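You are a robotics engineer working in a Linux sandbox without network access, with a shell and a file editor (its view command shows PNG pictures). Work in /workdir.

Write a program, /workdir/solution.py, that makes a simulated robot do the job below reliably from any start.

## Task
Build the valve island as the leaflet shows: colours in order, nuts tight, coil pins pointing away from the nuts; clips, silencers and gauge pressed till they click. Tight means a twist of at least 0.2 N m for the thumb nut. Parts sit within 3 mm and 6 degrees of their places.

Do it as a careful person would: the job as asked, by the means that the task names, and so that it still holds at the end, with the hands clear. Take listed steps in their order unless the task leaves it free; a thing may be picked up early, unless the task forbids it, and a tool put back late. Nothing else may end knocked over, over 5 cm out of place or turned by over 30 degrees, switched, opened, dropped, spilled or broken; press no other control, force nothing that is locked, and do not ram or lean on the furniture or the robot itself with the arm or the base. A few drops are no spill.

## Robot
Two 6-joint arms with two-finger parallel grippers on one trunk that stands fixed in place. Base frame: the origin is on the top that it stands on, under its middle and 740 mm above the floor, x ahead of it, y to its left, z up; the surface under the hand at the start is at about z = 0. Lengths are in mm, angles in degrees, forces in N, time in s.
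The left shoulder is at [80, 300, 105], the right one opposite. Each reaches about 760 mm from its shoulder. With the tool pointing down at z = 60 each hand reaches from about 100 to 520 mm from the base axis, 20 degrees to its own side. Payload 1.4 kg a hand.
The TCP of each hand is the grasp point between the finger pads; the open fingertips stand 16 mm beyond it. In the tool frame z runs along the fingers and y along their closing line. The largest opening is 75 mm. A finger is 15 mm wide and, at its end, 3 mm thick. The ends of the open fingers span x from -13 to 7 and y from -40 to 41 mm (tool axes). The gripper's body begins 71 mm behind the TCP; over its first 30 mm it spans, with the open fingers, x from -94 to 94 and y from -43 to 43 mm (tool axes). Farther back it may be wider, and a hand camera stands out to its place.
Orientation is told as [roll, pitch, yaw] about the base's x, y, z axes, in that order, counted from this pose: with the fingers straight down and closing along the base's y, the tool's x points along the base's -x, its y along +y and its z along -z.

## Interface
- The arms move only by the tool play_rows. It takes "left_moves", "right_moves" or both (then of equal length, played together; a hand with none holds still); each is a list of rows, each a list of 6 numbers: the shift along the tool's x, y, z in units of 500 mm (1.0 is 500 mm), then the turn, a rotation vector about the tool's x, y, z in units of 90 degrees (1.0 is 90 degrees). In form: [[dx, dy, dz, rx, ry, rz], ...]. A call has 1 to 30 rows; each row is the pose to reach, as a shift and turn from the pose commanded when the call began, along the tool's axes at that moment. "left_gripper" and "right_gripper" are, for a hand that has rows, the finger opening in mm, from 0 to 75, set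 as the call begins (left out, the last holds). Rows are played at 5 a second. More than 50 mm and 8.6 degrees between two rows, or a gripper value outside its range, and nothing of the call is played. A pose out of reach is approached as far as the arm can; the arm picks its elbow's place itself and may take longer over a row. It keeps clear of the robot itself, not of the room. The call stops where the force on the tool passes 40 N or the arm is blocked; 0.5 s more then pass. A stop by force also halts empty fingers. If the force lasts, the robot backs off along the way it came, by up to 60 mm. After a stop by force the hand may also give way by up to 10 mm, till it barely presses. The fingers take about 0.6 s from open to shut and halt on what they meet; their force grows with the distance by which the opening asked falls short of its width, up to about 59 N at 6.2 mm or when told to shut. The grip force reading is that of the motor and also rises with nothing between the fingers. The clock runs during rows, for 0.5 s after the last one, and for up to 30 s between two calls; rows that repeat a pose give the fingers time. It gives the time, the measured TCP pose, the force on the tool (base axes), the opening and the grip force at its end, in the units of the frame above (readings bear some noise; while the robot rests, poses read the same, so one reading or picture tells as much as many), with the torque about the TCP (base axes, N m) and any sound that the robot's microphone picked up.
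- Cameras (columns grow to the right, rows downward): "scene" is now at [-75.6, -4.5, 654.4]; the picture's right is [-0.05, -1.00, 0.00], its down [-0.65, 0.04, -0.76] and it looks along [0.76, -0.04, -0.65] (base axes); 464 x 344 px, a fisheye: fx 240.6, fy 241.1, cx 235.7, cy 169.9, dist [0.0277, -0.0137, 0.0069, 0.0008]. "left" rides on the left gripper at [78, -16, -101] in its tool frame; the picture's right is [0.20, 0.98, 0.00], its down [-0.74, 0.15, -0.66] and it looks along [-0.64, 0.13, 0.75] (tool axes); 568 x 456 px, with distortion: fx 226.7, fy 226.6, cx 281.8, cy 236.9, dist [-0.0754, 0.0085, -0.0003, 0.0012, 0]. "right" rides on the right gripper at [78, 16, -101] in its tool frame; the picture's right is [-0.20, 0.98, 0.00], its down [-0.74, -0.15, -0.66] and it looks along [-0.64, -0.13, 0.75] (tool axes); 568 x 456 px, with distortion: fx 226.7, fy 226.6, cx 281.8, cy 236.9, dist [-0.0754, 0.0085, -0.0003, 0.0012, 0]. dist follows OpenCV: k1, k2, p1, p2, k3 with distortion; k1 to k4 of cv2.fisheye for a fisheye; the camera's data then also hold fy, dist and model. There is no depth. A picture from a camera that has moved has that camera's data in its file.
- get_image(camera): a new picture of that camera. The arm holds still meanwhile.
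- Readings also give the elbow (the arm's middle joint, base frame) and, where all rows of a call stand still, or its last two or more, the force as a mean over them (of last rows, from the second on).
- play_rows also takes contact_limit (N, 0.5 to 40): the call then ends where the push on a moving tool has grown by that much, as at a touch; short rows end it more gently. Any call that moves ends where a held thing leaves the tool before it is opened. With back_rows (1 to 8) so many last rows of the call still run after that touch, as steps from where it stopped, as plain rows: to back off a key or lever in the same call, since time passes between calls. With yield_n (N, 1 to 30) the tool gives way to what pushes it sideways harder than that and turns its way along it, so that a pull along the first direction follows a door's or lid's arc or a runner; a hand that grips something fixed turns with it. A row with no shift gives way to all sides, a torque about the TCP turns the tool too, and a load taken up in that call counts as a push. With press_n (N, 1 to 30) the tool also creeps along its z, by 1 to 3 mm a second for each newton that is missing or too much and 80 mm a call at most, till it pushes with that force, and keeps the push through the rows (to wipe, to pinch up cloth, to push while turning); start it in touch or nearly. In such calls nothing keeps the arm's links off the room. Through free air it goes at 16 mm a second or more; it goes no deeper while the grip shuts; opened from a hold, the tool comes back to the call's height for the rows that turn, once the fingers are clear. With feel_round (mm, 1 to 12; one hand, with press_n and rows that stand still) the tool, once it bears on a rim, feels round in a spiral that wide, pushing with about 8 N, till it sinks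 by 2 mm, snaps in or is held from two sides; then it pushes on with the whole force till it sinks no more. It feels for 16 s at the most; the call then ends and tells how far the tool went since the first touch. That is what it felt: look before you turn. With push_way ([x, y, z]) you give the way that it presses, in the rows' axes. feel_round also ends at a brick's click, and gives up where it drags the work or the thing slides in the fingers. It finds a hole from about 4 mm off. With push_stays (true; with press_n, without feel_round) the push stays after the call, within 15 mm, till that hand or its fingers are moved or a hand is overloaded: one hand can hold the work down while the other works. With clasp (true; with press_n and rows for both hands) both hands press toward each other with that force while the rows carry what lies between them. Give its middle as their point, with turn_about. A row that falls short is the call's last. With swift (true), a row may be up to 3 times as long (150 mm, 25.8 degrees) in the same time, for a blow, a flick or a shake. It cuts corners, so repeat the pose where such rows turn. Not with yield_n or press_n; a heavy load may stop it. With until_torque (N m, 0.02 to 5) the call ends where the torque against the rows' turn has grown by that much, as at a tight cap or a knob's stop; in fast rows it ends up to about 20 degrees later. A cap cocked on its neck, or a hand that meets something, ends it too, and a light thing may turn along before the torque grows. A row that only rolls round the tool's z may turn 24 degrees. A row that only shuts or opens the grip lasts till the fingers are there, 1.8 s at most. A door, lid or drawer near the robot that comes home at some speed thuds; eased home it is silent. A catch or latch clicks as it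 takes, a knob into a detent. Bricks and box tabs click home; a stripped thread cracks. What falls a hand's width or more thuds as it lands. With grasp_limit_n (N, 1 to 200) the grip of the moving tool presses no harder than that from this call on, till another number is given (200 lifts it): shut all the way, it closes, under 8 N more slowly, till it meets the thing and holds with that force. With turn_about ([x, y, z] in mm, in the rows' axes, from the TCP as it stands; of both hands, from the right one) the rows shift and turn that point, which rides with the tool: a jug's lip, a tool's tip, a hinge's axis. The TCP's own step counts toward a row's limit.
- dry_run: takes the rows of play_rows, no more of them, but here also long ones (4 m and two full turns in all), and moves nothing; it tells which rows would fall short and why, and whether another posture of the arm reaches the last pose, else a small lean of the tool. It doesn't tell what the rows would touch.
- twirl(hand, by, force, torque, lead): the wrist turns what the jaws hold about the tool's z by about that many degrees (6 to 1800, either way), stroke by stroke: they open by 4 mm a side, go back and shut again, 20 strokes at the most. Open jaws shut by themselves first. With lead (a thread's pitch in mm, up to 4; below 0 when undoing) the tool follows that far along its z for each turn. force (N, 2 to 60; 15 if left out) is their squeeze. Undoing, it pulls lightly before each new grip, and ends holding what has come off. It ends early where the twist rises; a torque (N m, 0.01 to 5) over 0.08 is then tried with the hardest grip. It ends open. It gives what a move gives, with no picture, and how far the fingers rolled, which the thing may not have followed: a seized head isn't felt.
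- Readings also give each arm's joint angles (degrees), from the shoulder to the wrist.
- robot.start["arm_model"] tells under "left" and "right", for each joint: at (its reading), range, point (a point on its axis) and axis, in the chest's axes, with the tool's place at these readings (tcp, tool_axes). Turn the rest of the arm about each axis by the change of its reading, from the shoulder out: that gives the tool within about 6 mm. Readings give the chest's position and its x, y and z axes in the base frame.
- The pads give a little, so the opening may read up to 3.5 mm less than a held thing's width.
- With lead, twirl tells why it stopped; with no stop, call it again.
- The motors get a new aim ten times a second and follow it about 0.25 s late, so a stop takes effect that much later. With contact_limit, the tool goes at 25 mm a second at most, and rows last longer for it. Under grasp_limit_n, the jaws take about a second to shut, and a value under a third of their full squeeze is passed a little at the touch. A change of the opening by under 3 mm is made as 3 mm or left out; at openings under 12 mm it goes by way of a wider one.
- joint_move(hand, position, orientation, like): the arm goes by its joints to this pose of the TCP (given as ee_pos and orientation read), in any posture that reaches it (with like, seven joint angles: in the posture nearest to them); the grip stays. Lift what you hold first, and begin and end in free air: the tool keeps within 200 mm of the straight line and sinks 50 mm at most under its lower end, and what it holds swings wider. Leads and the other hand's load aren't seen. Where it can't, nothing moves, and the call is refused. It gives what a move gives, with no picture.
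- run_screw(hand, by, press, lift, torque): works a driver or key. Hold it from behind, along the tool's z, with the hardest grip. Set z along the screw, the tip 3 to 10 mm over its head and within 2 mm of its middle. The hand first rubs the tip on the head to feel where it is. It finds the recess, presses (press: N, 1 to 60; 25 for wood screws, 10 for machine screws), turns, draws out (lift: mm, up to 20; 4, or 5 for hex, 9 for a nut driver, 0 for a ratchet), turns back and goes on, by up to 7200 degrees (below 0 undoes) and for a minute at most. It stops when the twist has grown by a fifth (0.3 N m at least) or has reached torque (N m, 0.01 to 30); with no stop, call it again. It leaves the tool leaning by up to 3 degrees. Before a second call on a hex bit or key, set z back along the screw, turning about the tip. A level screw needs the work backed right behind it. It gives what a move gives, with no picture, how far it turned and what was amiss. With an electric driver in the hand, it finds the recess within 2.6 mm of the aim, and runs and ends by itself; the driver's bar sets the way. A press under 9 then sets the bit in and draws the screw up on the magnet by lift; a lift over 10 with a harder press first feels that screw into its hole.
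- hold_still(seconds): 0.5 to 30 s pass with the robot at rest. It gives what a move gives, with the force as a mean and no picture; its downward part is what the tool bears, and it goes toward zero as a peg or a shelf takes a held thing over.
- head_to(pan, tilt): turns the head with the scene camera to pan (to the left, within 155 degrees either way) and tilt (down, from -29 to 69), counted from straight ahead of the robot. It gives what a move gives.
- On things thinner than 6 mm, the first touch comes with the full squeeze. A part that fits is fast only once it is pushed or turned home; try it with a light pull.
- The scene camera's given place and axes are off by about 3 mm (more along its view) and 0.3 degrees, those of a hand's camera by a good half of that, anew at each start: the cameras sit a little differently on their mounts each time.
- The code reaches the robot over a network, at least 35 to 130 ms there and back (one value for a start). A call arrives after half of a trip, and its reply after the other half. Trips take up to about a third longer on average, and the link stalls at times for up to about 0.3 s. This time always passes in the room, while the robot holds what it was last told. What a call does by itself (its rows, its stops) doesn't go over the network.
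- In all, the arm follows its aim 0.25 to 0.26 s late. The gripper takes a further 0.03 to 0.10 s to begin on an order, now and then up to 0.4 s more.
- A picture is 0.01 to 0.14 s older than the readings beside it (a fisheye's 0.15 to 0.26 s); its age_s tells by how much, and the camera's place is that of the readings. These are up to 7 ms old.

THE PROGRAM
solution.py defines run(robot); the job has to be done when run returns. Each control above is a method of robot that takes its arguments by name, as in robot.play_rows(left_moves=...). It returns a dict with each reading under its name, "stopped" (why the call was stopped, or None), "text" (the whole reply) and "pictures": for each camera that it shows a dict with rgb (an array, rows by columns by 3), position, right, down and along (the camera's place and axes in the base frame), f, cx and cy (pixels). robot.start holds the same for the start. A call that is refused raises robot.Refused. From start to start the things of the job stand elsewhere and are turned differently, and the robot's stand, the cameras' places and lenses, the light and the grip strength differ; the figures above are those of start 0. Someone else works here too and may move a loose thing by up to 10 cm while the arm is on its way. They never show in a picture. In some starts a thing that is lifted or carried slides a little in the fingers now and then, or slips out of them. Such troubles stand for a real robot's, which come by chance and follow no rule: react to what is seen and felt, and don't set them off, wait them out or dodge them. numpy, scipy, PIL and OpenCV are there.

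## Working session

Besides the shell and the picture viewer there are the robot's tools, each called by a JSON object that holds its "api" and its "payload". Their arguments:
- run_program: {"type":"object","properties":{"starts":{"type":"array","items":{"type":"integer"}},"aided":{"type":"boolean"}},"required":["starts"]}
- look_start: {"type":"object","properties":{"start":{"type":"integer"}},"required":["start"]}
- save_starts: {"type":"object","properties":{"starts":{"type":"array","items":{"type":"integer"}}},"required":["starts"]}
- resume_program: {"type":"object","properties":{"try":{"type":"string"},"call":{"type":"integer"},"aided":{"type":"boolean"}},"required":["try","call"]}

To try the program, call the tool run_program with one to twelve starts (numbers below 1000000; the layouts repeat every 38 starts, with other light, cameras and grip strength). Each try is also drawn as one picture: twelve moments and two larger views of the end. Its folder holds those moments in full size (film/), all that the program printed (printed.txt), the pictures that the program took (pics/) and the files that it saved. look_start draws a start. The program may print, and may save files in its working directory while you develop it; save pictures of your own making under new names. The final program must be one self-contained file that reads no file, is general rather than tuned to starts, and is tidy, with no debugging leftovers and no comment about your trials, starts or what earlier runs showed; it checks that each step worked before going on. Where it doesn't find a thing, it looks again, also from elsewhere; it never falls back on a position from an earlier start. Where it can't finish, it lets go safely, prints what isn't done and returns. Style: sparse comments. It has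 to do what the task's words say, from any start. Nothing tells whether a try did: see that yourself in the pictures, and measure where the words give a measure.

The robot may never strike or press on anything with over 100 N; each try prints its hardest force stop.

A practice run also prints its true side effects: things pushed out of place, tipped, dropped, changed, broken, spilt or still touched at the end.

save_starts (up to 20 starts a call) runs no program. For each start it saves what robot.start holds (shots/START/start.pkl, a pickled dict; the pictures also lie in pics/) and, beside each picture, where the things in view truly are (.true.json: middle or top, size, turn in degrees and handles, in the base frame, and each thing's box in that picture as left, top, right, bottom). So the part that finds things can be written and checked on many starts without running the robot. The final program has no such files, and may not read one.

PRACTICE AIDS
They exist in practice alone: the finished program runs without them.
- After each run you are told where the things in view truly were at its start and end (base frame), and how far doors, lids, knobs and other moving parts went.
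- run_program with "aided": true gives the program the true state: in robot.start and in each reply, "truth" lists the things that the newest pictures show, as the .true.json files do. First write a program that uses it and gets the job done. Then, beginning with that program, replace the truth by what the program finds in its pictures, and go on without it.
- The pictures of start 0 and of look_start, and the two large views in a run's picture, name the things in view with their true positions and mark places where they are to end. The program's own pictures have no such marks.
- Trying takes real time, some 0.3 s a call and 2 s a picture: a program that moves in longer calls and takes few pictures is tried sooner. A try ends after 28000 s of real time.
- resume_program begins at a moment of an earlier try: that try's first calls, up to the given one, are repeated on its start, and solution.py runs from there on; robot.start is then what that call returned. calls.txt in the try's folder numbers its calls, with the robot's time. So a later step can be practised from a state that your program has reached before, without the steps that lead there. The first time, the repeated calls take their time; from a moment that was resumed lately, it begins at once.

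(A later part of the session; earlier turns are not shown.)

{"api": "run_program", "payload": {"starts": [0,1,2,3,4,5,6,7], "aided": true}}

```text
start 0: the program ran to its end; ended at 3102 s after 1304 calls; force stops 0; side effects: none; picture: runs/013_start0/film.png
truly, at the start (base frame, mm): blue pilot valve middle [151.0, -126.0, 35.0], turned -3.0 degrees; black valve coil middle [258.0, -623.0, 15.0], turned 164.0 degrees; silver pilot valve middle [447.0, -39.0, 35.0], turned -11.0 degrees; green valve coil middle [253.0, -469.0, 15.0], turned 168.0 degrees; red pilot valve middle [140.0, 8.0, 35.0], turned 110.0 degrees; green valve coil middle [176.0, -328.0, 15.0], turned -175.0 degrees; silver pilot valve middle [248.0, 130.0, 35.0], turned 33.0 degrees; black valve coil middle [215.0, -204.0, 15.0], turned -37.0 degrees; thumb nut middle [460.0, -173.0, 9.0], turned -77.0 degrees; coil clip middle [524.0, -598.0, 7.0], turned 18.0 degrees; thumb nut middle [371.0, 95.0, 9.0], turned 24.0 degrees; coil clip middle [91.0, -478.0, 7.0], turned -97.0 degrees; thumb nut middle [343.0, 157.0, 9.0], turned -2.0 degrees; coil clip middle [336.0, -479.0, 7.0], turned -22.0 degrees; thumb nut middle [458.0, 142.0, 9.0], turned 28.0 degrees; coil clip middle [259.0, -403.0, 7.0], turned 46.0 degrees
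truly, at the end (base frame, mm): blue pilot valve middle [348.0, -125.0, 67.0], turned 0.0 degrees; black valve coil middle [376.0, -287.0, 77.0], turned 0.0 degrees; silver pilot valve middle [348.0, -287.0, 67.0], turned 0.0 degrees; green valve coil middle [377.0, -179.0, 77.0], turned 0.0 degrees; red pilot valve middle [347.0, -233.0, 67.0], turned 0.0 degrees; green valve coil middle [376.0, -233.0, 77.0], turned 0.0 degrees; silver pilot valve middle [348.0, -179.0, 67.0], turned 0.0 degrees; black valve coil middle [377.0, -126.0, 77.0], turned 0.0 degrees; thumb nut middle [324.0, -125.0, 71.0], turned -18.0 degrees; thumb nut middle [324.0, -179.0, 71.0], turned 62.0 degrees; thumb nut middle [324.0, -287.0, 71.0], turned -146.0 degrees; coil clip middle [370.0, -125.0, 99.0], turned 7.0 degrees; thumb nut middle [324.0, -233.0, 71.0], turned -124.0 degrees; coil clip middle [370.0, -179.0, 99.0], turned 80.0 degrees; plug-in silencer middle [376.0, -332.0, 58.0], turned -163.0 degrees; plug-in silencer middle [606.0, -512.0, 9.0], turned 160.0 degrees
Stopped: no silencer could be picked up. Not done: silencer in port 2, gauge in port 3.
done 17 troubles 9 calls 1305 real 6370 cpu 1401

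start 1: the program ran to its end; ended at 2044 s after 1556 calls; force stops 0; side effects: none; picture: runs/013_start1/film.png
truly, at the start (base frame, mm): blue pilot valve middle [100.0, 64.0, 35.0], turned -80.0 degrees; black valve coil middle [373.0, -135.0, 15.0], turned -168.0 degrees; silver pilot valve middle [403.0, 295.0, 35.0], turned -96.0 degrees; green valve coil middle [227.0, 55.0, 15.0], turned -48.0 degrees; silver pilot valve middle [86.0, 169.0, 35.0], turned -177.0 degrees; black valve coil middle [391.0, -196.0, 15.0], turned -50.0 degrees; thumb nut middle [407.0, 461.0, 9.0], turned 16.0 degrees; coil clip middle [295.0, -311.0, 7.0], turned -23.0 degrees; thumb nut middle [429.0, 372.0, 9.0], turned -159.0 degrees; coil clip middle [114.0, -136.0, 7.0], turned 63.0 degrees; thumb nut middle [211.0, 514.0, 9.0], turned -33.0 degrees; coil clip middle [485.0, -355.0, 7.0], turned 147.0 degrees; thumb nut middle [587.0, 288.0, 9.0], turned 128.0 degrees; coil clip middle [178.0, -123.0, 7.0], turned 37.0 degrees; plug-in silencer middle [423.0, -358.0, 9.0], turned 43.0 degrees; plug-in silencer middle [461.0, -61.0, 9.0], turned 80.0 degrees
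truly, at the end (base frame, mm): blue pilot valve middle [348.0, 175.0, 67.0], turned 0.0 degrees; black valve coil middle [376.0, 12.0, 77.0], turned 0.0 degrees; silver pilot valve middle [348.0, 121.0, 67.0], turned 0.0 degrees; green valve coil middle [376.0, 67.0, 77.0], turned 0.0 degrees; red pilot valve middle [348.0, 67.0, 67.0], turned 0.0 degrees; green valve coil middle [376.0, 121.0, 77.0], turned -1.0 degrees; silver pilot valve middle [348.0, 13.0, 67.0], turned 0.0 degrees; black valve coil middle [377.0, 175.0, 77.0], turned 0.0 degrees; thumb nut middle [324.0, 67.0, 71.0], turned 59.0 degrees; thumb nut middle [324.0, 121.0, 71.0], turned -98.0 degrees; thumb nut middle [324.0, 175.0, 71.0], turned -107.0 degrees; coil clip middle [370.0, 13.0, 99.0], turned 159.0 degrees; thumb nut middle [324.0, 13.0, 71.0], turned -6.0 degrees; plug-in silencer middle [376.0, -32.0, 58.0], turned -146.0 degrees; plug-in silencer middle [320.0, -32.0, 58.0], turned -144.0 degrees; pressure gauge middle [348.0, -67.0, 56.0], turned 143.0 degrees
done 19 troubles 2 calls 1557 real 4293 cpu 350

start 2: the program ran to its end; ended at 2544 s after 14499 calls; force stops 0; side effects: none; picture: runs/013_start2/film.png
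truly, at the start (base frame, mm): blue pilot valve middle [141.0, 606.0, 35.0], turned -52.0 degrees; black valve coil middle [230.0, 98.0, 15.0], turned 82.0 degrees; silver pilot valve middle [178.0, 220.0, 35.0], turned 31.0 degrees; green valve coil middle [320.0, -41.0, 15.0], turned 155.0 degrees; red pilot valve middle [378.0, 428.0, 35.0], turned 65.0 degrees; green valve coil middle [239.0, -69.0, 15.0], turned -112.0 degrees; silver pilot valve middle [82.0, 425.0, 35.0], turned -7.0 degrees; black valve coil middle [340.0, -117.0, 15.0], turned 111.0 degrees; coil clip middle [151.0, -80.0, 7.0], turned 46.0 degrees; thumb nut middle [310.0, 515.0, 9.0], turned -162.0 degrees; coil clip middle [133.0, -138.0, 7.0], turned 131.0 degrees; thumb nut middle [481.0, 246.0, 9.0], turned 85.0 degrees; thumb nut middle [562.0, 635.0, 9.0], turned 11.0 degrees; coil clip middle [433.0, 65.0, 7.0], turned 167.0 degrees; plug-in silencer middle [554.0, -143.0, 9.0], turned -15.0 degrees; plug-in silencer middle [317.0, -247.0, 9.0], turned -1.0 degrees
truly, at the end (base frame, mm): blue pilot valve middle [348.0, 275.0, 67.0], turned 0.0 degrees; black valve coil middle [230.0, 98.0, 15.0], turned 82.0 degrees; silver pilot valve middle [348.0, 221.0, 67.0], turned 0.0 degrees; green valve coil middle [320.0, -41.0, 15.0], turned 155.0 degrees; red pilot valve middle [348.0, 167.0, 67.0], turned 0.0 degrees; green valve coil middle [239.0, -69.0, 15.0], turned -112.0 degrees; silver pilot valve middle [82.0, 425.0, 35.0], turned -7.0 degrees; black valve coil middle [340.0, -117.0, 15.0], turned 111.0 degrees; thumb nut middle [242.0, 396.0, 9.0], turned 79.0 degrees; coil clip middle [151.0, -80.0, 7.0], turned 46.0 degrees; thumb nut middle [310.0, 515.0, 9.0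], turned -162.0 degrees; coil clip middle [133.0, -138.0, 7.0], turned 131.0 degrees; thumb nut middle [481.0, 246.0, 9.0], turned 85.0 degrees; coil clip middle [281.0, -128.0, 7.0], turned 53.0 degrees; coil clip middle [433.0, 65.0, 7.0], turned 167.0 degrees; plug-in silencer middle [554.0, -143.0, 9.0], turned -15.0 degrees
Stopped: the left hand gets no view. Not done: silver valve on station 4, thumb nut on station 1, thumb nut on station 2, thumb nut on station 3, thumb nut on station 4, black coil on station 1, green coil on station 2, green coil on station 3, black coil on station 4, clip on station 1, clip on station 2, clip on station 3, clip on station 4, silencer in port 1, silencer in port 2, gauge in port 3.
done 3 troubles 9 calls 14500 real 9020 cpu 759

start 3: the program did not end by itself; ended at 5969 s after 36672 calls; force stops 0; side effects: none; picture: runs/013_start3/film.png
truly, at the start (base frame, mm): blue pilot valve middle [632.0, 239.0, 35.0], turned 69.0 degrees; black valve coil middle [412.0, -425.0, 15.0], turned -110.0 degrees; silver pilot valve middle [136.0, 136.0, 35.0], turned 68.0 degrees; green valve coil middle [204.0, -276.0, 15.0], turned -49.0 degrees; red pilot valve middle [125.0, -11.0, 35.0], turned -15.0 degrees; green valve coil middle [467.0, 41.0, 15.0], turned -136.0 degrees; silver pilot valve middle [182.0, 352.0, 35.0], turned 104.0 degrees; black valve coil middle [476.0, -164.0, 15.0], turned 33.0 degrees; thumb nut middle [250.0, 175.0, 9.0], turned 170.0 degrees; thumb nut middle [438.0, 305.0, 9.0], turned -91.0 degrees; coil clip middle [378.0, -305.0, 7.0], turned 33.0 degrees; thumb nut middle [343.0, 263.0, 9.0], turned 2.0 degrees; thumb nut middle [267.0, 294.0, 9.0], turned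 128.0 degrees; coil clip middle [489.0, -102.0, 7.0], turned -90.0 degrees; plug-in silencer middle [324.0, -373.0, 9.0], turned -77.0 degrees; plug-in silencer middle [406.0, -218.0, 9.0], turned 93.0 degrees
truly, at the end (base frame, mm): blue pilot valve middle [348.0, 75.0, 67.0], turned 0.0 degrees; black valve coil middle [377.0, -87.0, 77.0], turned 0.0 degrees; silver pilot valve middle [348.0, 21.0, 67.0], turned 0.0 degrees; green valve coil middle [377.0, 20.0, 77.0], turned 0.0 degrees; red pilot valve middle [348.0, -33.0, 67.0], turned 0.0 degrees; green valve coil middle [377.0, -33.0, 77.0], turned 0.0 degrees; silver pilot valve middle [348.0, -87.0, 67.0], turned 0.0 degrees; black valve coil middle [376.0, 75.0, 77.0], turned 0.0 degrees; thumb nut middle [324.0, 21.0, 71.0], turned -172.0 degrees; thumb nut middle [324.0, -87.0, 71.0], turned 101.0 degrees; coil clip middle [370.0, 75.0, 99.0], turned 85.0 degrees; thumb nut middle [324.0, -33.0, 71.0], turned 177.0 degrees; coil clip middle [120.0, -360.0, 7.0], turned -172.0 degrees; thumb nut middle [324.0, 75.0, 71.0], turned 104.0 degrees; coil clip middle [370.0, -33.0, 99.0], turned -116.0 degrees; plug-in silencer middle [324.0, -373.0, 9.0], turned -77.0 degrees

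start 4: the program ran to its end; ended at 2220 s after 1470 calls; force stops 0; side effects: none; picture: runs/013_start4/film.png
truly, at the start (base frame, mm): blue pilot valve middle [461.0, 167.0, 35.0], turned -147.0 degrees; black valve coil middle [122.0, -171.0, 15.0], turned -141.0 degrees; silver pilot valve middle [277.0, 446.0, 35.0], turned -79.0 degrees; green valve coil middle [440.0, 51.0, 15.0], turned 19.0 degrees; red pilot valve middle [371.0, 450.0, 35.0], turned -76.0 degrees; green valve coil middle [135.0, 163.0, 15.0], turned 112.0 degrees; silver pilot valve middle [139.0, 540.0, 35.0], turned -29.0 degrees; black valve coil middle [234.0, -81.0, 15.0], turned -180.0 degrees; thumb nut middle [477.0, 320.0, 9.0], turned 153.0 degrees; coil clip middle [171.0, -24.0, 7.0], turned 51.0 degrees; thumb nut middle [372.0, 663.0, 9.0], turned -72.0 degrees; coil clip middle [499.0, -264.0, 7.0], turned 8.0 degrees; thumb nut middle [384.0, 566.0, 9.0], turned -80.0 degrees; thumb nut middle [430.0, 431.0, 9.0], turned -90.0 degrees; coil clip middle [234.0, -144.0, 7.0], turned 105.0 degrees; plug-in silencer middle [241.0, 124.0, 9.0], turned -91.0 degrees
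truly, at the end (base frame, mm): blue pilot valve middle [348.0, 275.0, 67.0], turned 0.0 degrees; black valve coil middle [377.0, 275.0, 77.0], turned 0.0 degrees; silver pilot valve middle [348.0, 113.0, 67.0], turned 0.0 degrees; green valve coil middle [377.0, 221.0, 77.0], turned 0.0 degrees; red pilot valve middle [348.0, 167.0, 67.0], turned 0.0 degrees; green valve coil middle [376.0, 167.0, 77.0], turned 0.0 degrees; silver pilot valve middle [348.0, 221.0, 67.0], turned 0.0 degrees; black valve coil middle [377.0, 113.0, 77.0], turned 0.0 degrees; thumb nut middle [324.0, 221.0, 71.0], turned -129.0 degrees; thumb nut middle [324.0, 113.0, 71.0], turned -41.0 degrees; coil clip middle [370.0, 113.0, 99.0], turned 169.0 degrees; thumb nut middle [324.0, 167.0, 71.0], turned -48.0 degrees; thumb nut middle [324.0, 275.0, 71.0], turned -36.0 degrees; plug-in silencer middle [376.0, 68.0, 58.0], turned -146.0 degrees; plug-in silencer middle [320.0, 68.0, 58.0], turned -131.0 degrees; pressure gauge middle [348.0, 33.0, 56.0], turned -162.0 degrees
done 19 troubles 4 calls 1471 real 4586 cpu 385

start 5: the program ran to its end; ended at 1989 s after 1166 calls; force stops 0; side effects: none; picture: runs/013_start5/film.png
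truly, at the start (base frame, mm): blue pilot valve middle [432.0, 228.0, 35.0], turned -115.0 degrees; black valve coil middle [452.0, -36.0, 15.0], turned -80.0 degrees; silver pilot valve middle [158.0, 156.0, 35.0], turned -168.0 degrees; green valve coil middle [350.0, -310.0, 15.0], turned -25.0 degrees; red pilot valve middle [310.0, 433.0, 35.0], turned -128.0 degrees; green valve coil middle [74.0, -135.0, 15.0], turned 45.0 degrees; silver pilot valve middle [306.0, 201.0, 35.0], turned -34.0 degrees; black valve coil middle [330.0, -386.0, 15.0], turned -77.0 degrees; thumb nut middle [435.0, 373.0, 9.0], turned 37.0 degrees; coil clip middle [401.0, -245.0, 7.0], turned -137.0 degrees; thumb nut middle [471.0, 119.0, 9.0], turned 140.0 degrees; coil clip middle [426.0, -444.0, 7.0], turned 60.0 degrees; thumb nut middle [445.0, 67.0, 9.0], turned 134.0 degrees; coil clip middle [428.0, -109.0, 7.0], turned 40.0 degrees; thumb nut middle [253.0, 311.0, 9.0], turned -89.0 degrees; coil clip middle [606.0, -290.0, 7.0], turned 29.0 degrees
truly, at the end (base frame, mm): blue pilot valve middle [347.0, 75.0, 67.0], turned -1.0 degrees; black valve coil middle [376.0, 74.0, 77.0], turned -1.0 degrees; silver pilot valve middle [345.0, -88.0, 67.0], turned -1.0 degrees; green valve coil middle [375.0, 20.0, 77.0], turned -1.0 degrees; red pilot valve middle [346.0, -33.0, 67.0], turned -1.0 degrees; green valve coil middle [375.0, -34.0, 77.0], turned -1.0 degrees; silver pilot valve middle [347.0, 21.0, 67.0], turned -1.0 degrees; black valve coil middle [374.0, -88.0, 77.0], turned -1.0 degrees; thumb nut middle [323.0, 21.0, 71.0], turned 88.0 degrees; coil clip middle [369.0, 74.0, 99.0], turned -96.0 degrees; thumb nut middle [322.0, -33.0, 71.0], turned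 146.0 degrees; coil clip middle [369.0, 20.0, 99.0], turned 131.0 degrees; thumb nut middle [321.0, -87.0, 71.0], turned 30.0 degrees; coil clip middle [368.0, -34.0, 99.0], turned 24.0 degrees; thumb nut middle [324.0, 75.0, 71.0], turned -113.0 degrees; coil clip middle [367.0, -88.0, 99.0], turned 68.0 degrees
done 19 troubles 2 calls 1167 real 3925 cpu 363

start 6: the program ran to its end; ended at 2318 s after 1459 calls; force stops 0; side effects: none; picture: runs/013_start6/film.png
truly, at the start (base frame, mm): blue pilot valve middle [460.0, -217.0, 35.0], turned -39.0 degrees; black valve coil middle [534.0, -657.0, 15.0], turned -120.0 degrees; silver pilot valve middle [306.0, 36.0, 35.0], turned 5.0 degrees; green valve coil middle [104.0, -524.0, 15.0], turned 113.0 degrees; red pilot valve middle [322.0, 100.0, 35.0], turned -15.0 degrees; green valve coil middle [139.0, -160.0, 15.0], turned 74.0 degrees; silver pilot valve middle [552.0, 264.0, 35.0], turned 33.0 degrees; black valve coil middle [290.0, -434.0, 15.0], turned 11.0 degrees; thumb nut middle [180.0, 135.0, 9.0], turned -177.0 degrees; coil clip middle [397.0, -585.0, 7.0], turned 39.0 degrees; thumb nut middle [242.0, -73.0, 9.0], turned 136.0 degrees; thumb nut middle [164.0, -70.0, 9.0], turned -78.0 degrees; coil clip middle [400.0, -441.0, 7.0], turned -177.0 degrees; thumb nut middle [246.0, 215.0, 9.0], turned -3.0 degrees; coil clip middle [320.0, -530.0, 7.0], turned 129.0 degrees; plug-in silencer middle [228.0, -217.0, 9.0], turned -87.0 degrees
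truly, at the end (base frame, mm): blue pilot valve middle [348.0, -75.0, 67.0], turned 0.0 degrees; black valve coil middle [377.0, -237.0, 77.0], turned 0.0 degrees; silver pilot valve middle [348.0, -129.0, 67.0], turned 0.0 degrees; green valve coil middle [377.0, -129.0, 77.0], turned 0.0 degrees; red pilot valve middle [348.0, -183.0, 67.0], turned 0.0 degrees; green valve coil middle [377.0, -183.0, 77.0], turned 0.0 degrees; silver pilot valve middle [348.0, -237.0, 67.0], turned 0.0 degrees; black valve coil middle [377.0, -76.0, 77.0], turned 0.0 degrees; thumb nut middle [324.0, -183.0, 71.0], turned -176.0 degrees; thumb nut middle [324.0, -129.0, 71.0], turned 40.0 degrees; thumb nut middle [324.0, -75.0, 71.0], turned -176.0 degrees; coil clip middle [370.0, -129.0, 99.0], turned -159.0 degrees; thumb nut middle [324.0, -237.0, 71.0], turned -154.0 degrees; coil clip middle [370.0, -75.0, 99.0], turned 167.0 degrees; plug-in silencer middle [320.0, -282.0, 58.0], turned -147.0 degrees; plug-in silencer middle [376.0, -282.0, 58.0], turned -176.0 degrees
done 19 troubles 4 calls 1460 real 4447 cpu 384

start 7: the program ran to its end; ended at 2203 s after 1884 calls; force stops 0; side effects: none; picture: runs/013_start7/film.png
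truly, at the start (base frame, mm): blue pilot valve middle [340.0, 233.0, 35.0], turned 74.0 degrees; black valve coil middle [373.0, -426.0, 15.0], turned -34.0 degrees; silver pilot valve middle [463.0, 62.0, 35.0], turned 176.0 degrees; green valve coil middle [155.0, -319.0, 15.0], turned -107.0 degrees; red pilot valve middle [169.0, 105.0, 35.0], turned 135.0 degrees; green valve coil middle [459.0, -52.0, 15.0], turned 148.0 degrees; silver pilot valve middle [623.0, 309.0, 35.0], turned 27.0 degrees; black valve coil middle [212.0, -58.0, 15.0], turned -61.0 degrees; thumb nut middle [240.0, 306.0, 9.0], turned 21.0 degrees; coil clip middle [263.0, -81.0, 7.0], turned 80.0 degrees; thumb nut middle [326.0, 156.0, 9.0], turned -80.0 degrees; coil clip middle [309.0, -473.0, 7.0], turned -140.0 degrees; thumb nut middle [291.0, 424.0, 9.0], turned 104.0 degrees; thumb nut middle [433.0, 296.0, 9.0], turned 136.0 degrees; coil clip middle [391.0, -483.0, 7.0], turned 16.0 degrees; plug-in silencer middle [214.0, -123.0, 9.0], turned -155.0 degrees
truly, at the end (base frame, mm): blue pilot valve middle [348.0, 75.0, 67.0], turned 0.0 degrees; black valve coil middle [376.0, -87.0, 77.0], turned 0.0 degrees; silver pilot valve middle [347.0, -87.0, 67.0], turned 0.0 degrees; green valve coil middle [376.0, -33.0, 77.0], turned 0.0 degrees; red pilot valve middle [348.0, -33.0, 67.0], turned 0.0 degrees; green valve coil middle [376.0, 20.0, 77.0], turned 0.0 degrees; silver pilot valve middle [347.0, 21.0, 67.0], turned 0.0 degrees; black valve coil middle [377.0, 75.0, 77.0], turned 0.0 degrees; thumb nut middle [324.0, 75.0, 71.0], turned -19.0 degrees; coil clip middle [369.0, -87.0, 99.0], turned -59.0 degrees; thumb nut middle [324.0, -33.0, 71.0], turned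 93.0 degrees; coil clip middle [369.0, 21.0, 99.0], turned -55.0 degrees; thumb nut middle [324.0, 21.0, 71.0], turned 54.0 degrees; thumb nut middle [323.0, -87.0, 71.0], turned -28.0 degrees; coil clip middle [370.0, 75.0, 99.0], turned 93.0 degrees; plug-in silencer middle [375.0, -132.0, 58.0], turned -143.0 degrees
done 19 troubles 2 calls 1885 real 4531 cpu 341
```

```bash
cd /workdir && ls && wc -l src/*.py && ls runs | tail -20 && ls runs/013_start0 runs/013_start3
```

```text
an1.py
an10.py
an11.py
an12.py
an13.py
an14.py
an15.py
an16.py
an17.py
an18.py
an19.py
an2.py
an20.py
an21.py
an22.py
an23.py
an24.py
an25.py
an26.py
an27.py
an28.py
an29.py
an3.py
an30.py
an31.py
an32.py
an33.py
an34.py
an35.py
an36.py
an4.py
an5.py
an6.py
an7.py
an8.py
an9.py
build.py
cal.pkl
cam0.py
col.pkl
dev.py
e1.py
e2.py
e3.py
ed.py
kin_chk.py
lib0.py
lint.py
man.pkl
man38.pkl
man_cams.pkl
mock0.py
pics
rec.py
runs
self.pkl
sh.py
shots
solution.py
src
src_v1
start0
tools.py
tr.py
v
x1.py
x2.py
x3.py
x4.py
    86 src/a_geom.py
   132 src/b_shape.py
   148 src/c_parts.py
   158 src/d_view.py
    48 src/e_kin.py
    73 src/f_bench.py
   109 src/g_space.py
   250 src/h_arm.py
   180 src/i_detect.py
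   154 src/j_world.py
   264 src/k_plan.py
   288 src/l_handle.py
   194 src/m_fit.py
   141 src/n_job.py
  2225 total
008_start1
008_start21
008_start3
008_start7
009_start4
010_start4
010_start7
011_start0
011_start1
011_start4
011_start7
012_start0
013_start0
013_start1
013_start2
013_start3
013_start4
013_start5
013_start6
013_start7
runs/013_start0:
calls.txt
film
film.png
log.pkl
pics
printed.txt
solution.py
trace.txt

runs/013_start3:
calls.txt
film
film.png
pics
printed.txt
solution.py
```

```bash
cd /workdir && cat src/h_arm.py src/k_plan.py
```

```text
# ---------------------------------------------------------------- what the readings miss

OFFSET, SAG, SLACK, MOUNT, BASE = np.split(np.arange(24), [6, 9, 15, 21])
SCENE, PLACE = 48 + np.arange(6), 54 + np.arange(3)
SLACK_SPREAD = np.array([0.18, 0.11, 0.11, 0.15, 0.18, 0.18])


class Errors:
    """A Kalman filter: each arm's joint offsets, sag, slack, camera mount and base, the scene camera, the manifold."""

    def __init__(self):
        arm = np.r_[0.6, 0.7, 0.7, 2.5, 2, 2, 0.04, 0.08, 0.2, SLACK_SPREAD, 1.3, 1.3, 3, 0.2, 0.2, 0.2, 12, 7, 3]
        self.x = np.zeros(57)
        self.P = np.diag(np.r_[arm, arm, 2.5, 2.5, 5, 0.3, 0.3, 0.3, 15, 15, 1.5] ** 2)

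    def loosen(self, which, kept):
        """Slack changes as the joints move."""
        self.x[which] *= kept
        self.P[which] *= kept
        self.P[:, which] *= kept
        self.P[which, which] += (1 - kept ** 2) * SLACK_SPREAD ** 2

    def expect(self, seen, which, spread):
        """How a pose seen(x) in a camera changes with the state, and its covariance."""
        H, base = np.zeros((6, len(self.x))), seen(self.x)
        for k in which:
            H[:, k] = gap(base, seen(self.x + 0.01 * (np.arange(len(self.x)) == k))) * 100
        return H, H @ self.P @ H.T + np.diag(np.square(spread))

    def learn(self, H, before, step, after):
        gain = self.P @ H.T @ np.linalg.inv(before)
        self.x = self.x + gain @ step
        self.P = self.P - gain @ (before - after) @ gain.T


def weight_torques(q):
    """What the arm's weight puts on shoulder, elbow and wrist, in N m."""
    frames = chain(np.zeros(3), q)
    out = np.array([f[:3, 3] @ frames[0][:3, 0] for f in frames]) / 100
    centres = np.array([(out[1] + out[2]) / 2, (out[2] + out[3]) / 2, 0.8 * out[4] + 0.2 * out[6]])
    masses = np.array([1.5, 1.0, 1.4])
    return np.array([masses[k:] @ (centres[k:] - out[k + 1]) for k in range(3)])


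# ---------------------------------------------------------------- the arms

FRICTION = np.array([0.5, 1.27, 1.25, 1.42, 1.2, 1.0])
DROOP = np.array([0.0, 0.21, 0.1, 0.12, 0.0, 0.0])
STIFFNESS = np.radians([80, 80, 80, 10, 10, 10])
QUIET_SHAKE = np.array([1, 1, -1, 1, -1, -1])
ROW_UNITS = np.array([500, 500, 500, 90, 90, 90])
FOLDED = 120


class Trouble(Exception):
    """A step didn't work and is to be tried afresh."""


class Unfinished(Exception):
    """The job can't go on."""


class Arm:
    """Poses and joint angles here are the estimated true ones, except for `reading`, `aim` and commands."""

    def __init__(self, robot, name, errors):
        self.robot, self.name, self.errors = robot, name, errors
        self.side, self.first = (1, 0) if name == 'left' else (-1, 24)
        self.foot = np.array([60.0, 300.0 * self.side, 105.0])
        self.reading, self.other, self.trim, self.snapped = None, None, np.zeros(6), False
        self.read(robot.start)
        self.lose_aim()
        self.opening = self.width
        self.mount = inv(chain(self.foot, self.reading)[6]) @ View(robot.start['pictures'][name]).pose
        self.part, self.in_hand, self.held_width, self.park = None, None, None, None
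        self.misses, self.idle_twists = [], [0.15]

    def read(self, reply):
        self.note(pose_from(reply[self.name + '_ee_pos'], reply[self.name + '_orientation']))
        self.width = float(reply[self.name + '_width'])
        self.twist, self.joints = reply[self.name + '_wrist_torque'][2], list(reply[self.name + '_joint angles'])
        self.snapped |= any(line.startswith('heard') and ('snap' in line or 'click' in line)
                            for line in reply['text'].splitlines())

    def lose_aim(self):
        """At the start and after any stop, the commanded pose is only known to be near the measured one."""
        self.aim, self.adrift = chain(self.foot, self.reading)[6], True

    def note(self, T):
        q = solve_joints(self.foot, T)
        if self.reading is not None:
            self.errors.loosen(self.first + SLACK, np.exp(-np.abs(q - self.reading).max() / 8))
        self.reading = q

    def fault(self, q, x=None):
        x = (self.errors.x if x is None else x)[self.first:]
        return x[OFFSET] + x[SLACK] + np.r_[0, (x[SAG] + (0.06, 0.13, 0.15)) * weight_torques(q), 0, 0]

    @property
    def q(self):
        return self.reading + self.fault(self.reading)

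    @property
    def tcp(self):
        return self.tool(self.errors.x)

    def tool(self, x):
        return chain(self.foot + x[self.first + BASE], self.reading + self.fault(self.reading, x))[6]

    def camera(self, x):
        return nudge(self.tool(x) @ self.mount, x[self.first + MOUNT])

    def frames(self, q):
        return chain(self.foot + self.errors.x[self.first + BASE], q)

    def solve(self, T):
        return solve_joints(self.foot + self.errors.x[self.first + BASE], T)

    def leeway(self, q):
        """Degrees left to the nearest joint limit."""
        read = q - self.errors.x[self.first + OFFSET]
        return np.nan_to_num(np.minimum(np.minimum(q, read) - LOWEST, HIGHEST - np.maximum(q, read)).min(-1), nan=-99.0)

    def allows(self, qs):
        """Asks the robot whether poses with a sharply folded elbow keep clear of its body, with some to spare."""
        if qs[:, 2].max() < FOLDED:
            return True
        qs = np.clip([self.command(q) + (0, -1, 3, 1, 0, 0) for q in qs], LOWEST + 1, HIGHEST - 1)
        way = [*np.linspace(self.reading, qs[0], 5)[1:-1], *qs]
        rows = [(gap(self.aim, chain(self.foot, q)[6]) / ROW_UNITS).tolist() for q in way]
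        short = self.robot.dry_run(**{self.name + '_moves': rows})['text'].split('(')[0].replace(',', ' ').split()
        return not any(str(row) in short for row in range(4, len(rows) + 1))

    def load(self):
        return [] if self.part is None else [(self.part.kind.shape, self.tcp @ self.in_hand)]

    def picture(self):
        view = View(self.robot.get_image(camera=self.name)['pictures'][self.name])
        self.note(view.pose @ inv(self.mount))
        view.blind[322:] = 1
        view.camera, view.states, view.arm = self.camera, self.first + np.arange(24), self
        view.pose = self.camera(self.errors.x)
        return view

    def command(self, q):
        return q - self.fault(q - self.fault(q)) - DROOP + self.trim

    def jump(self, q):
        """Goes by the joints, which also tells where the command stands."""
        self.trim = np.zeros(6)
        T = chain(self.foot, np.clip(self.command(q), LOWEST + 1, HIGHEST - 1))[6]
        try:
            reply = self.robot.joint_move(hand=self.name, position=T[:3, 3].tolist(), orientation=orientation_of(T),
                                          like=self.joints)
        except self.robot.Refused:
            return
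        self.aim, self.adrift = T, False
        self.heed(reply)

    def heed(self, reply):
        self.read(reply)
        if reply['stopped']:
            self.lose_aim()
            self.other.lose_aim()
            raise Trouble(reply['stopped'])
        if 'out of reach' in reply['text']:
            self.lose_aim()
            raise Trouble(f'the {self.name} arm fell short')

    def play(self, commands, grip=None, **options):
        """Plays joint commands, five a second."""
        if not np.isfinite(commands).all():
            raise Trouble('a pose is out of reach')
        poses = [self.aim]
        for q in np.clip(commands, LOWEST + 0.4, HIGHEST - 0.4):
            step = gap(poses[-1], chain(self.foot, q)[6])
            count = int(max(norm(step[:3]) / 49, norm(step[3:]) / 8.4) / (3 if options.get('swift') else 1)) + 1
            poses += [nudge(poses[-1], step * k / count) for k in range(1, count + 1)]
        if grip is not None:
            self.opening = options[self.name + '_gripper'] = float(np.clip(grip, 0, 75))
        for k in range(0, len(poses) - 1, 30):
            rows = [(gap(poses[k], T) / ROW_UNITS).tolist() for T in poses[k + 1:k + 31]]
            self.heed(self.robot.play_rows(**{self.name + '_moves': rows}, **options))
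        self.aim = poses[-1]

    def line(self, T, q=None):
        """Joint angles along a straight line to T."""
        A = self.tcp if q is None else self.frames(q)[6]
        step = gap(A, T)
        count = int(max(norm(step[:3]) / 10, norm(step[3:]) / 4)) + 1
        return self.solve(np.array([nudge(A, step * k / count) for k in range(count + 1)]))

    def paced(self, path, speed):
        """A path as rows that start and stop gently."""
        if self.leeway(path).min() < -3:
            raise Trouble('a pose is out of reach')
        poses = [self.frames(q)[6] for q in path]
        steps = np.array([gap(a, b) for a, b in zip(poses, poses[1:])])
        way = np.r_[0, np.cumsum(np.maximum(norm(steps[:, :3], axis=1) / 44, norm(steps[:, 3:], axis=1) / 7.5) + 1e-6)]
        count = int(way[-1] / speed + 2.3)
        pace = np.minimum(np.minimum(np.arange(count) + 0.6, count - 0.65 - np.arange(count)) / 1.4, 1)
        at = np.cumsum(pace) / pace.sum() * way[-1]
        return list(np.array([np.interp(at, way, column) for column in path.T]).T)

    def led(self, rows):
        """Commands that run ahead of each joint by its friction."""
        out, lead, last = [], np.zeros(6), self.q
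        for q in rows:
            lead = np.clip(lead + (q - last) * 8, -1, 1)
            out.append(self.command(q) + lead * FRICTION)
            last = q
        return out

    def shaken(self, q, sizes=(1.5, 1.25, 1.0, 0.75)):
        """A dying shake of the joints, which frees them and hardly moves the TCP."""
        centre = self.command(q)
        return [centre + (-1) ** k * size * FRICTION * QUIET_SHAKE for k, size in enumerate(sizes) for _ in 'ab'] + [centre]

    def follow(self, *paths, speed=1.0, grip=None, settle=False):
        rows = [q for path in paths if len(path) > 1 for q in self.paced(path, speed)]
        self.play(self.led(rows) + (self.shaken(rows[-1]) if settle else []), grip)
        if settle:
            self.learn_trim(rows[-1])

    def learn_trim(self, q):
        self.trim = np.clip(self.trim + 0.6 * np.clip(q - self.q, -0.8, 0.8), -1.5, 1.5)

    def settle(self, T, sideways, upward, tries=2):
        q = self.solve(T)
        for _ in range(tries):
            off = (self.tcp - T)[:3, 3]
            if norm(off[:2]) < sideways and abs(off[2]) < upward:
                break
            self.play(self.shaken(q))
            self.learn_trim(q)

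    def give(self, q, force, point=(0, 0, 0), torque=(0, 0, 0)):
        """How far to command beyond q for a push (base axes) at a point of the tool."""
        frames = self.frames(q)
        torque = np.array(torque) + np.cross(frames[6][:3, :3] @ point, force) / 1000
        return jacobian(frames).T @ np.r_[np.degrees(force) / 1000, torque] / STIFFNESS

    def grip(self, width, force=200):
        self.play([self.command(self.q)] * (3 if force > 60 else 6), width, grasp_limit_n=force)

    @property
    def holds(self):
        return self.part is not None and self.width > max(self.held_width - 14, 4)


# ---------------------------------------------------------------- choosing grips

LIFT, HAND_OVER = 36.0, 9.0
DIRECT, DETOUR, ASIDE, ROUGH = range(4)
LOW_POINTS = np.array([(6.3, 0, TIP, 1), (-6.6, 0, TIP, 1), (-48, 0, -34, 1), (-92, 0, -64, 1), (84, 0, -108, 1)])
LOW_MARGINS = np.array([1.5, 1.5, 5, 9, 32])
TILTS = np.array([0, -5, 5, -10, 10, -15, 15, -20, 20])


class Stance:
    """A hand on a part that is at a certain pose."""

    def __init__(self, arm, part_pose, grip, width, opening, proper=True):
        self.arm, self.part_pose, self.grip, self.width, self.opening = arm, part_pose, grip, width, opening
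        self.tool, self.proper = part_pose @ grip, proper


@functools.lru_cache(maxsize=None)
def grips(kind):
    """Poses of the tool on a part, the widths there, how much each is disliked, if it does for fitting, and
    the grips that differ from it only by a small lean."""
    out, own, numbers = [], Room(hull(kind.shape, np.eye(4))), {}
    for rank, (point, closing, width, depth) in enumerate(kind.holds):
        for flip, lean in itertools.product((0,) if kind.turned else (0, 180), range(-180, 180, 5)):
            G = shift(point) @ swing(EY, closing) @ ry(lean) @ rz(flip) @ DOWN @ shift(0, 0, -depth)
            if own.clearance([moved(G, balls) for balls in hand_balls(0, width + 4)]) > 0.3:
                numbers[rank, flip, lean] = len(out)
                out.append((G, width, 1.5 * rank ** 2, closing is kind.holds[0][1]))
    alike = [[numbers.get((rank, flip, wrap(lean + tilt)), k) for tilt in TILTS] for (rank, flip, lean), k in numbers.items()]
    return [np.array(column) for column in (*zip(*out), alike)]


def hand_clearance(arm, q, room, width, load=(), enough=15.0):
    frames = arm.frames(q)
    groups = [moved(frames[6], balls) for balls in (*hand_balls(arm.side, round(width)), *load)]
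    shoulder = Room([post(frames[1][:3, 3], frames[2][:3, 3], 34)]).clearance(groups[1:], enough)
    return room.clearance(groups + [arm_balls(frames) + [0, 0, 0, 6]], shoulder)


def spun(kind, pose, rough=False):
    """Poses that are alike to the hand. rough: also askew, for a part that can't be reached squarely."""
    standing = kind.turned and abs(pose[2, 2]) > 0.9
    poses = [pose @ rz(a) for a in range(0, 360, 15 if standing else 180 if kind.turned else 360)]
    if not rough:
        return poses
    point, centre = shift(kind.holds[0][0]), shift(apply(pose, kind.shape.middle))
    if standing:
        return poses + [shift(0, 0, 3.5) @ T @ point @ rx(a) @ inv(point) for a in (-14, 14) for T in poses]
    return [centre @ rz(a) @ inv(centre) @ T for a in (0, -12, 12, -24, 24, -36, 36) for T in poses]


def free_spots(world, room, part):
    """Open places on the mat: some that both hands reach, and one near the part."""
    (_, far), (right, left) = world.mat
    x, y = SPOTS[:, 0], SPOTS[:, 1]
    spots = SPOTS[(x > 120) & (x < far - 150) & (y > right + 120) & (y < left - 80) & (world.unseen < 0.5)]
    space = np.minimum(room.distances(spots + 8 * EZ).min(0), room.distances(spots + 50 * EZ).min(0))
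    space = np.minimum(space - part.kind.shape.radius, 45)
    reach = np.array([norm(spots[:, :2] - arm.foot[:2], axis=1) for arm in world.arms])
    awkward = [np.maximum(reach.max(0) - 340, 0)] * 2 + [np.abs(r - 300) / 2 for r in reach]
    out = []
    for cost in awkward:
        worth = space - 0.25 * cost - 0.02 * norm(spots - part.centre, axis=1) - 1e3 * (space < 12)
        for spot in out:
            worth -= 30 * (norm(spots - spot, axis=1) < 60)
        if len(spots) and worth.max() > -500:
            out.append(spots[worth.argmax()])
    return out


class Plan:
    """The easiest way for a part to its seat.

    way: DIRECT, DETOUR (it may be laid down on the way), ASIDE (it must be), ROUGH (and may be taken askew).
    Tables run over arm, state (0: as it lies, 1: seated, others: laid down), pose in that state, and grip.
    """

    def __init__(self, world, part, seat, way, without=(), island=None):
        self.world, self.kind, self.seat, self.way = world, part.kind, seat, way
        stages = [world.solids([part] * (way != ROUGH) + [*without], island),
                  world.solids([part, *without], seat.island), world.solids([part, *without], FINISHED)]
        parked = [arm_solids(arm.frames(arm.park)) for arm in world.arms[::-1]]
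        self.rooms = [[Room(solids + other) for solids in stages] for other in parked]
        states = [(part.pose, part.rest, 0), (world.manifold @ seat.pose, 0, 0)]
        if way != DIRECT:
            states += [(shift(spot) @ rz(yaw) @ rest, k, HAND_OVER + 5 * (k > 0))
                       for spot in free_spots(world, Room(stages[2]), part) for k, rest in enumerate(part.kind.rests)
                       for yaw in part.kind.yaws(k, 30) if k == 0 or part.rest > 0 and np.abs(rest[2, :3]).max() > 0.99]
        poses, self.rests, self.tolls = (np.array(column) for column in zip(*states))
        poses = [spun(part.kind, pose, way == ROUGH and k == 0) for k, pose in enumerate(poses)]
        self.poses = np.array([row + [np.zeros((4, 4))] * (max(map(len, poses)) - len(row)) for row in poses])
        self.lifts = np.where(np.arange(len(poses)) == 1, seat.travel + 8, LIFT)
        self.costs, self.openings = self.first_costs(), {}
        self.costs[[arm is not part.seen_by for arm in world.arms], 0] += 1.0
        self.costs[:, 0] += (way == ROUGH) * np.linspace(0, 6, self.poses.shape[1])[:, None]
        self.cost, self.pick, self.place, self.next_rest = np.inf, None, None, None
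        for _ in range(1200):
            cost, keys = self.cheapest()
            unchecked = [key for key in keys if key not in self.openings]
            if not unchecked and keys:
                self.cost, self.pick, self.place = cost, self.stance(keys[0]), self.stance(keys[1])
                self.next_rest = None if keys[1][1] == 1 else self.rests[keys[1][1]]
            if not unchecked:
                break
            self.check(unchecked[0])

    def first_costs(self):
        G, widths, dislike, proper, _ = grips(self.kind)
        T = self.poses[:, :, None] @ G
        lean = np.degrees(np.arcsin(np.clip(T[..., 2, 0], -1, 1)))
        heights = T[..., 2, :] @ LOW_POINTS.T - (np.abs(T[..., 2, 1]) * (widths / 2 + 6))[..., None]
        ok = (T[..., 2, 2] < -0.4) & (np.abs(T[..., 2, 1]) < 0.26) & (heights > LOW_MARGINS).all(-1)
        ok[1] &= proper & (lean[1] > self.seat.leans[0] - 1) & (lean[1] < self.seat.leans[1] + 1)
        raised = T.copy()
        raised[..., 2, 3] += self.lifts[:, None, None]
        costs = np.full((2, *ok.shape), np.inf)
        for cost, arm in zip(costs, self.world.arms):
            q = arm.solve(T[ok])
            leeway = np.minimum(arm.leeway(q), arm.leeway(arm.solve(raised[ok])) + 1)
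            strain = (np.abs(q[:, 4]) / 60 + np.abs(q[:, 5]) / 150 + np.maximum(q[:, 1] - 20, 0) / 25
                      + 12 / np.maximum(leeway, 1) + np.abs(lean[ok] + 10) / 20)
            for miss in arm.misses:
                off = (inv(miss) @ T[ok] - np.eye(4))[:, :3]
                strain += 4 * ((norm(off[..., 3], axis=1) < 25) & (norm(off[..., :3], axis=(1, 2)) < 0.3))
            cost[ok] = np.where(leeway > 3, strain, np.inf)
        return costs + dislike / 2

    def cheapest(self):
        best, alike = self.costs.min(2), grips(self.kind)[4]
        tilted = best[:, 2:, alike] + np.abs(TILTS) / 2.5
        holding, lying, laying = [best[:, 1]], [], tilted.min(3)
        for _ in range(3 * (len(self.tolls) > 2)):
            lying.append((best[:, 2:] + holding[-1][:, None]).min((0, 2)) + self.tolls[2:])
            laid = (laying + lying[-1][:, None]).min(1)
            holding.append(np.minimum(best[:, 1], laid))
        if self.way >= ASIDE:
            holding[-1] = laid if lying else holding[-1] + np.inf
        total, keys, state = (best[:, 0] + holding[-1]).min(), [], 0
        while np.isfinite(total) and state != 1:
            hold = holding.pop()
            arm, grip = np.unravel_index((best[:, state] + hold).argmin(), hold.shape)
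            keys.append((arm, state, self.costs[arm, state, :, grip].argmin(), grip))
            if hold[arm, grip] == best[arm, 1, grip]:
                state = 1
            else:
                state = 2 + (laying[arm, :, grip] + lying.pop()).argmin()
                grip = alike[grip, tilted[arm, state - 2, grip].argmin()]
            keys.append((arm, state, self.costs[arm, state, :, grip].argmin(), grip))
        return total, keys

    def stance(self, key):
        grip, width, _, proper, _ = (column[key[3]] for column in grips(self.kind))
        return Stance(self.world.arms[key[0]], self.poses[key[1:3]], grip, width, self.openings.get(key), proper)

    def check(self, key):
        stance, best, state = self.stance(key), np.inf, min(key[1], 2)
        self.openings[key], rough = None, self.way == ROUGH and state == 0
        qs = stance.arm.solve(np.array([shift(0, 0, k * self.lifts[key[1]]) @ stance.tool for k in (0, 0.5, 1)]))
        for extra, cost in ((16, 0), (9, 1)) if state == 1 else ((22 + 12 * rough, 0), (13 + 7 * rough, 1.5), (7, 6)):
            space, least, opening = 9.0, 2 - 2.5 * rough, min(stance.width + extra, 75)
            for q in qs:
                if space >= least:
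                    space = hand_clearance(stance.arm, q, self.rooms[key[0]][state], opening, enough=space)
            if space >= least and cost + 0.5 * (9 - space) < best:
                best, self.openings[key] = cost + 0.5 * (9 - space), opening
            if best < cost + 1.5:
                break
        self.costs[key] += best if best < np.inf and stance.arm.allows(qs[::-2]) else np.inf


# ---------------------------------------------------------------- finding a way

TUCKED = np.array([0, -10, 85, 70, 0, 0.0])
UNKNOWN_THINGS = slab((-300, 900), (-1200, 1200), (-50, 70))


def joint_line(a, b):
    return np.linspace(a, b, int(np.abs((b - a) / (2, 2, 2, 3, 3, 4)).max()) + 2)


class Router:
    """Ways for one arm as it is now. Long moves stay above anything that may lie unseen on the bench."""

    def __init__(self, world, arm, opening):
        solids = world.solids() + arm_solids(arm.other.frames(arm.other.q))
        self.arm, self.opening, self.bodies = arm, opening, world.bodies()
        self.low, self.high = Room(solids + [slab((-300, 900), (-1200, 1200), (-50, 0))]), Room(solids + [UNKNOWN_THINGS])
        self.load = []
        if arm.part is not None:
            spots = arm.part.kind.shape.rims[::5, 0]
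            self.load = [np.c_[apply(arm.in_hand, spots), np.zeros(len(spots))]]

    def space(self, q, room):
        return hand_clearance(self.arm, q, room, self.opening, self.load)

    def clear(self, path, room, least):
        if self.arm.leeway(path[1:]).min(initial=9) < min(self.arm.leeway(path[0]), 1) - 1:
            return False
        return all(self.space(q, room) >= least for k in (2, 0, 1, 3) for q in path[k::4])

    def ways_up(self, q):
        """Short paths from q to where there is room all round."""
        least, T = min(self.space(q, self.low), 9) - 2, self.arm.frames(q)[6]
        inward = unit((self.arm.foot - T[:3, 3]) * (1, 1, 0))
        paths = [q[None]] + [self.arm.line(shift(rise * EZ + pull * inward) @ T, q)
                             for pull in (0, 45, 110, -50) for rise in (30, 60, 100)]
        paths += [joint_line(q, np.r_[q[0], TUCKED[1:5], q[5]])]
        good = (p for p in paths if self.arm.leeway(p[-1]) > -1 and p[-1][2] < FOLDED + 3
                and self.space(p[-1], self.high) >= 14 and self.clear(p, self.low, least))
        return list(itertools.islice(good, 3)) or self.climb(q, least)

    def climb(self, q, least):
        """Feels a way out of a tight place, step by step."""
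        path, steps = [q], np.random.default_rng(0).normal(size=(40, 6)) * (1.5, 1.5, 2, 3, 3, 4)
        for _ in range(16):
            options = [p for p in path[-1] + steps if self.arm.leeway(p) > 0 and self.space(p, self.low) >= least]
            if options:
                path.append(max(options, key=lambda p: self.space(p, self.high) + 0.5 * self.space(p, self.low)))
            if self.space(path[-1], self.high) >= 14:
                return [np.array(path)]
        return []

    def route(self, start, goal):
        """Paths that lead from start to goal one after another."""
        step = gap(self.arm.frames(start)[6], self.arm.frames(goal)[6])
        if norm(step[:3]) < 150 and norm(step[3:]) < 50:
            path = self.arm.line(self.arm.frames(goal)[6], start)
            if self.clear(path, self.low, min(self.space(start, self.low), self.space(goal, self.low), 11) - 1.5):
                return [path]
        pairs = list(itertools.product(self.ways_up(start), self.ways_up(goal)))
        tucked = [np.r_[q[0], TUCKED[1:5], q[5]] for q in (start, goal)]
        between = (tucked[0] + tucked[1]) / 2
        vias = [[], [between], tucked[:1], tucked[1:], tucked, [TUCKED], [between * (1, 1, 1, 1, 1, 0)],
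                [tucked[0] * (0, 1, 1, 1, 1, 1), TUCKED], [tucked[0], TUCKED, tucked[1]]]
        for via, (up, down) in itertools.product(vias, pairs):
            stops = [up[-1], *via, down[-1]]
            paths = [joint_line(a, b) for a, b in zip(stops, stops[1:])]
            if all(self.clear(path, self.high, 12) for path in paths):
                return [up, *paths, down[::-1]]
        raise Trouble(f'no free way for the {self.arm.name} arm')

    def lookouts(self, target, like=None, distance=245):
        """Joint angles from which the hand's camera sees a point, the best first."""
        arm = self.arm
        heading = bearing(target - arm.foot)
        like = rz(heading) @ ry(-15) @ DOWN if like is None else shift(-like[:3, 3]) @ like
        turns = np.array([like] + [rz(heading + yaw) @ ry(lean) @ DOWN
                                   for yaw in range(-140, 141, 20) for lean in range(-50, 41, 10)])
        sights = list(itertools.product((0, -25, 30, 70, 140), (0, -0.17, 0.17, -0.35, 0.35)))
        backs = [shift(-arm.mount[:3, 3] - (distance + far) * unit(np.array([-0.53, 0.07 * arm.side + aside, 0.845])))
                 for far, aside in sights]
        T = (shift(target) @ turns[:, None] @ np.array(backs)).reshape(-1, 4, 4)
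        costs = np.add.outer([norm(turn_of(inv(like) @ R)) / 20 for R in turns],
                             [abs(far) / 35 + 8 * abs(aside) for far, aside in sights]).ravel()
        q = arm.solve(T)
        fair = np.flatnonzero((arm.leeway(q) > 2) & (T[:, 2] @ LOW_POINTS.T > LOW_MARGINS + 82).all(1))
        for k in fair[costs[fair].argsort()][:400]:
            eye = apply(T[k], arm.mount[:3, 3])
            ways = target + 12 * np.array([EX, -EX, EY, -EY]) - eye
            plain = (cast(self.bodies, eye, unit(ways))[0] > norm(ways, axis=1) - 50).all()
            if plain and self.space(q[k], self.high) >= 14 and arm.allows(q[k:k + 1]):
                yield q[k]
```

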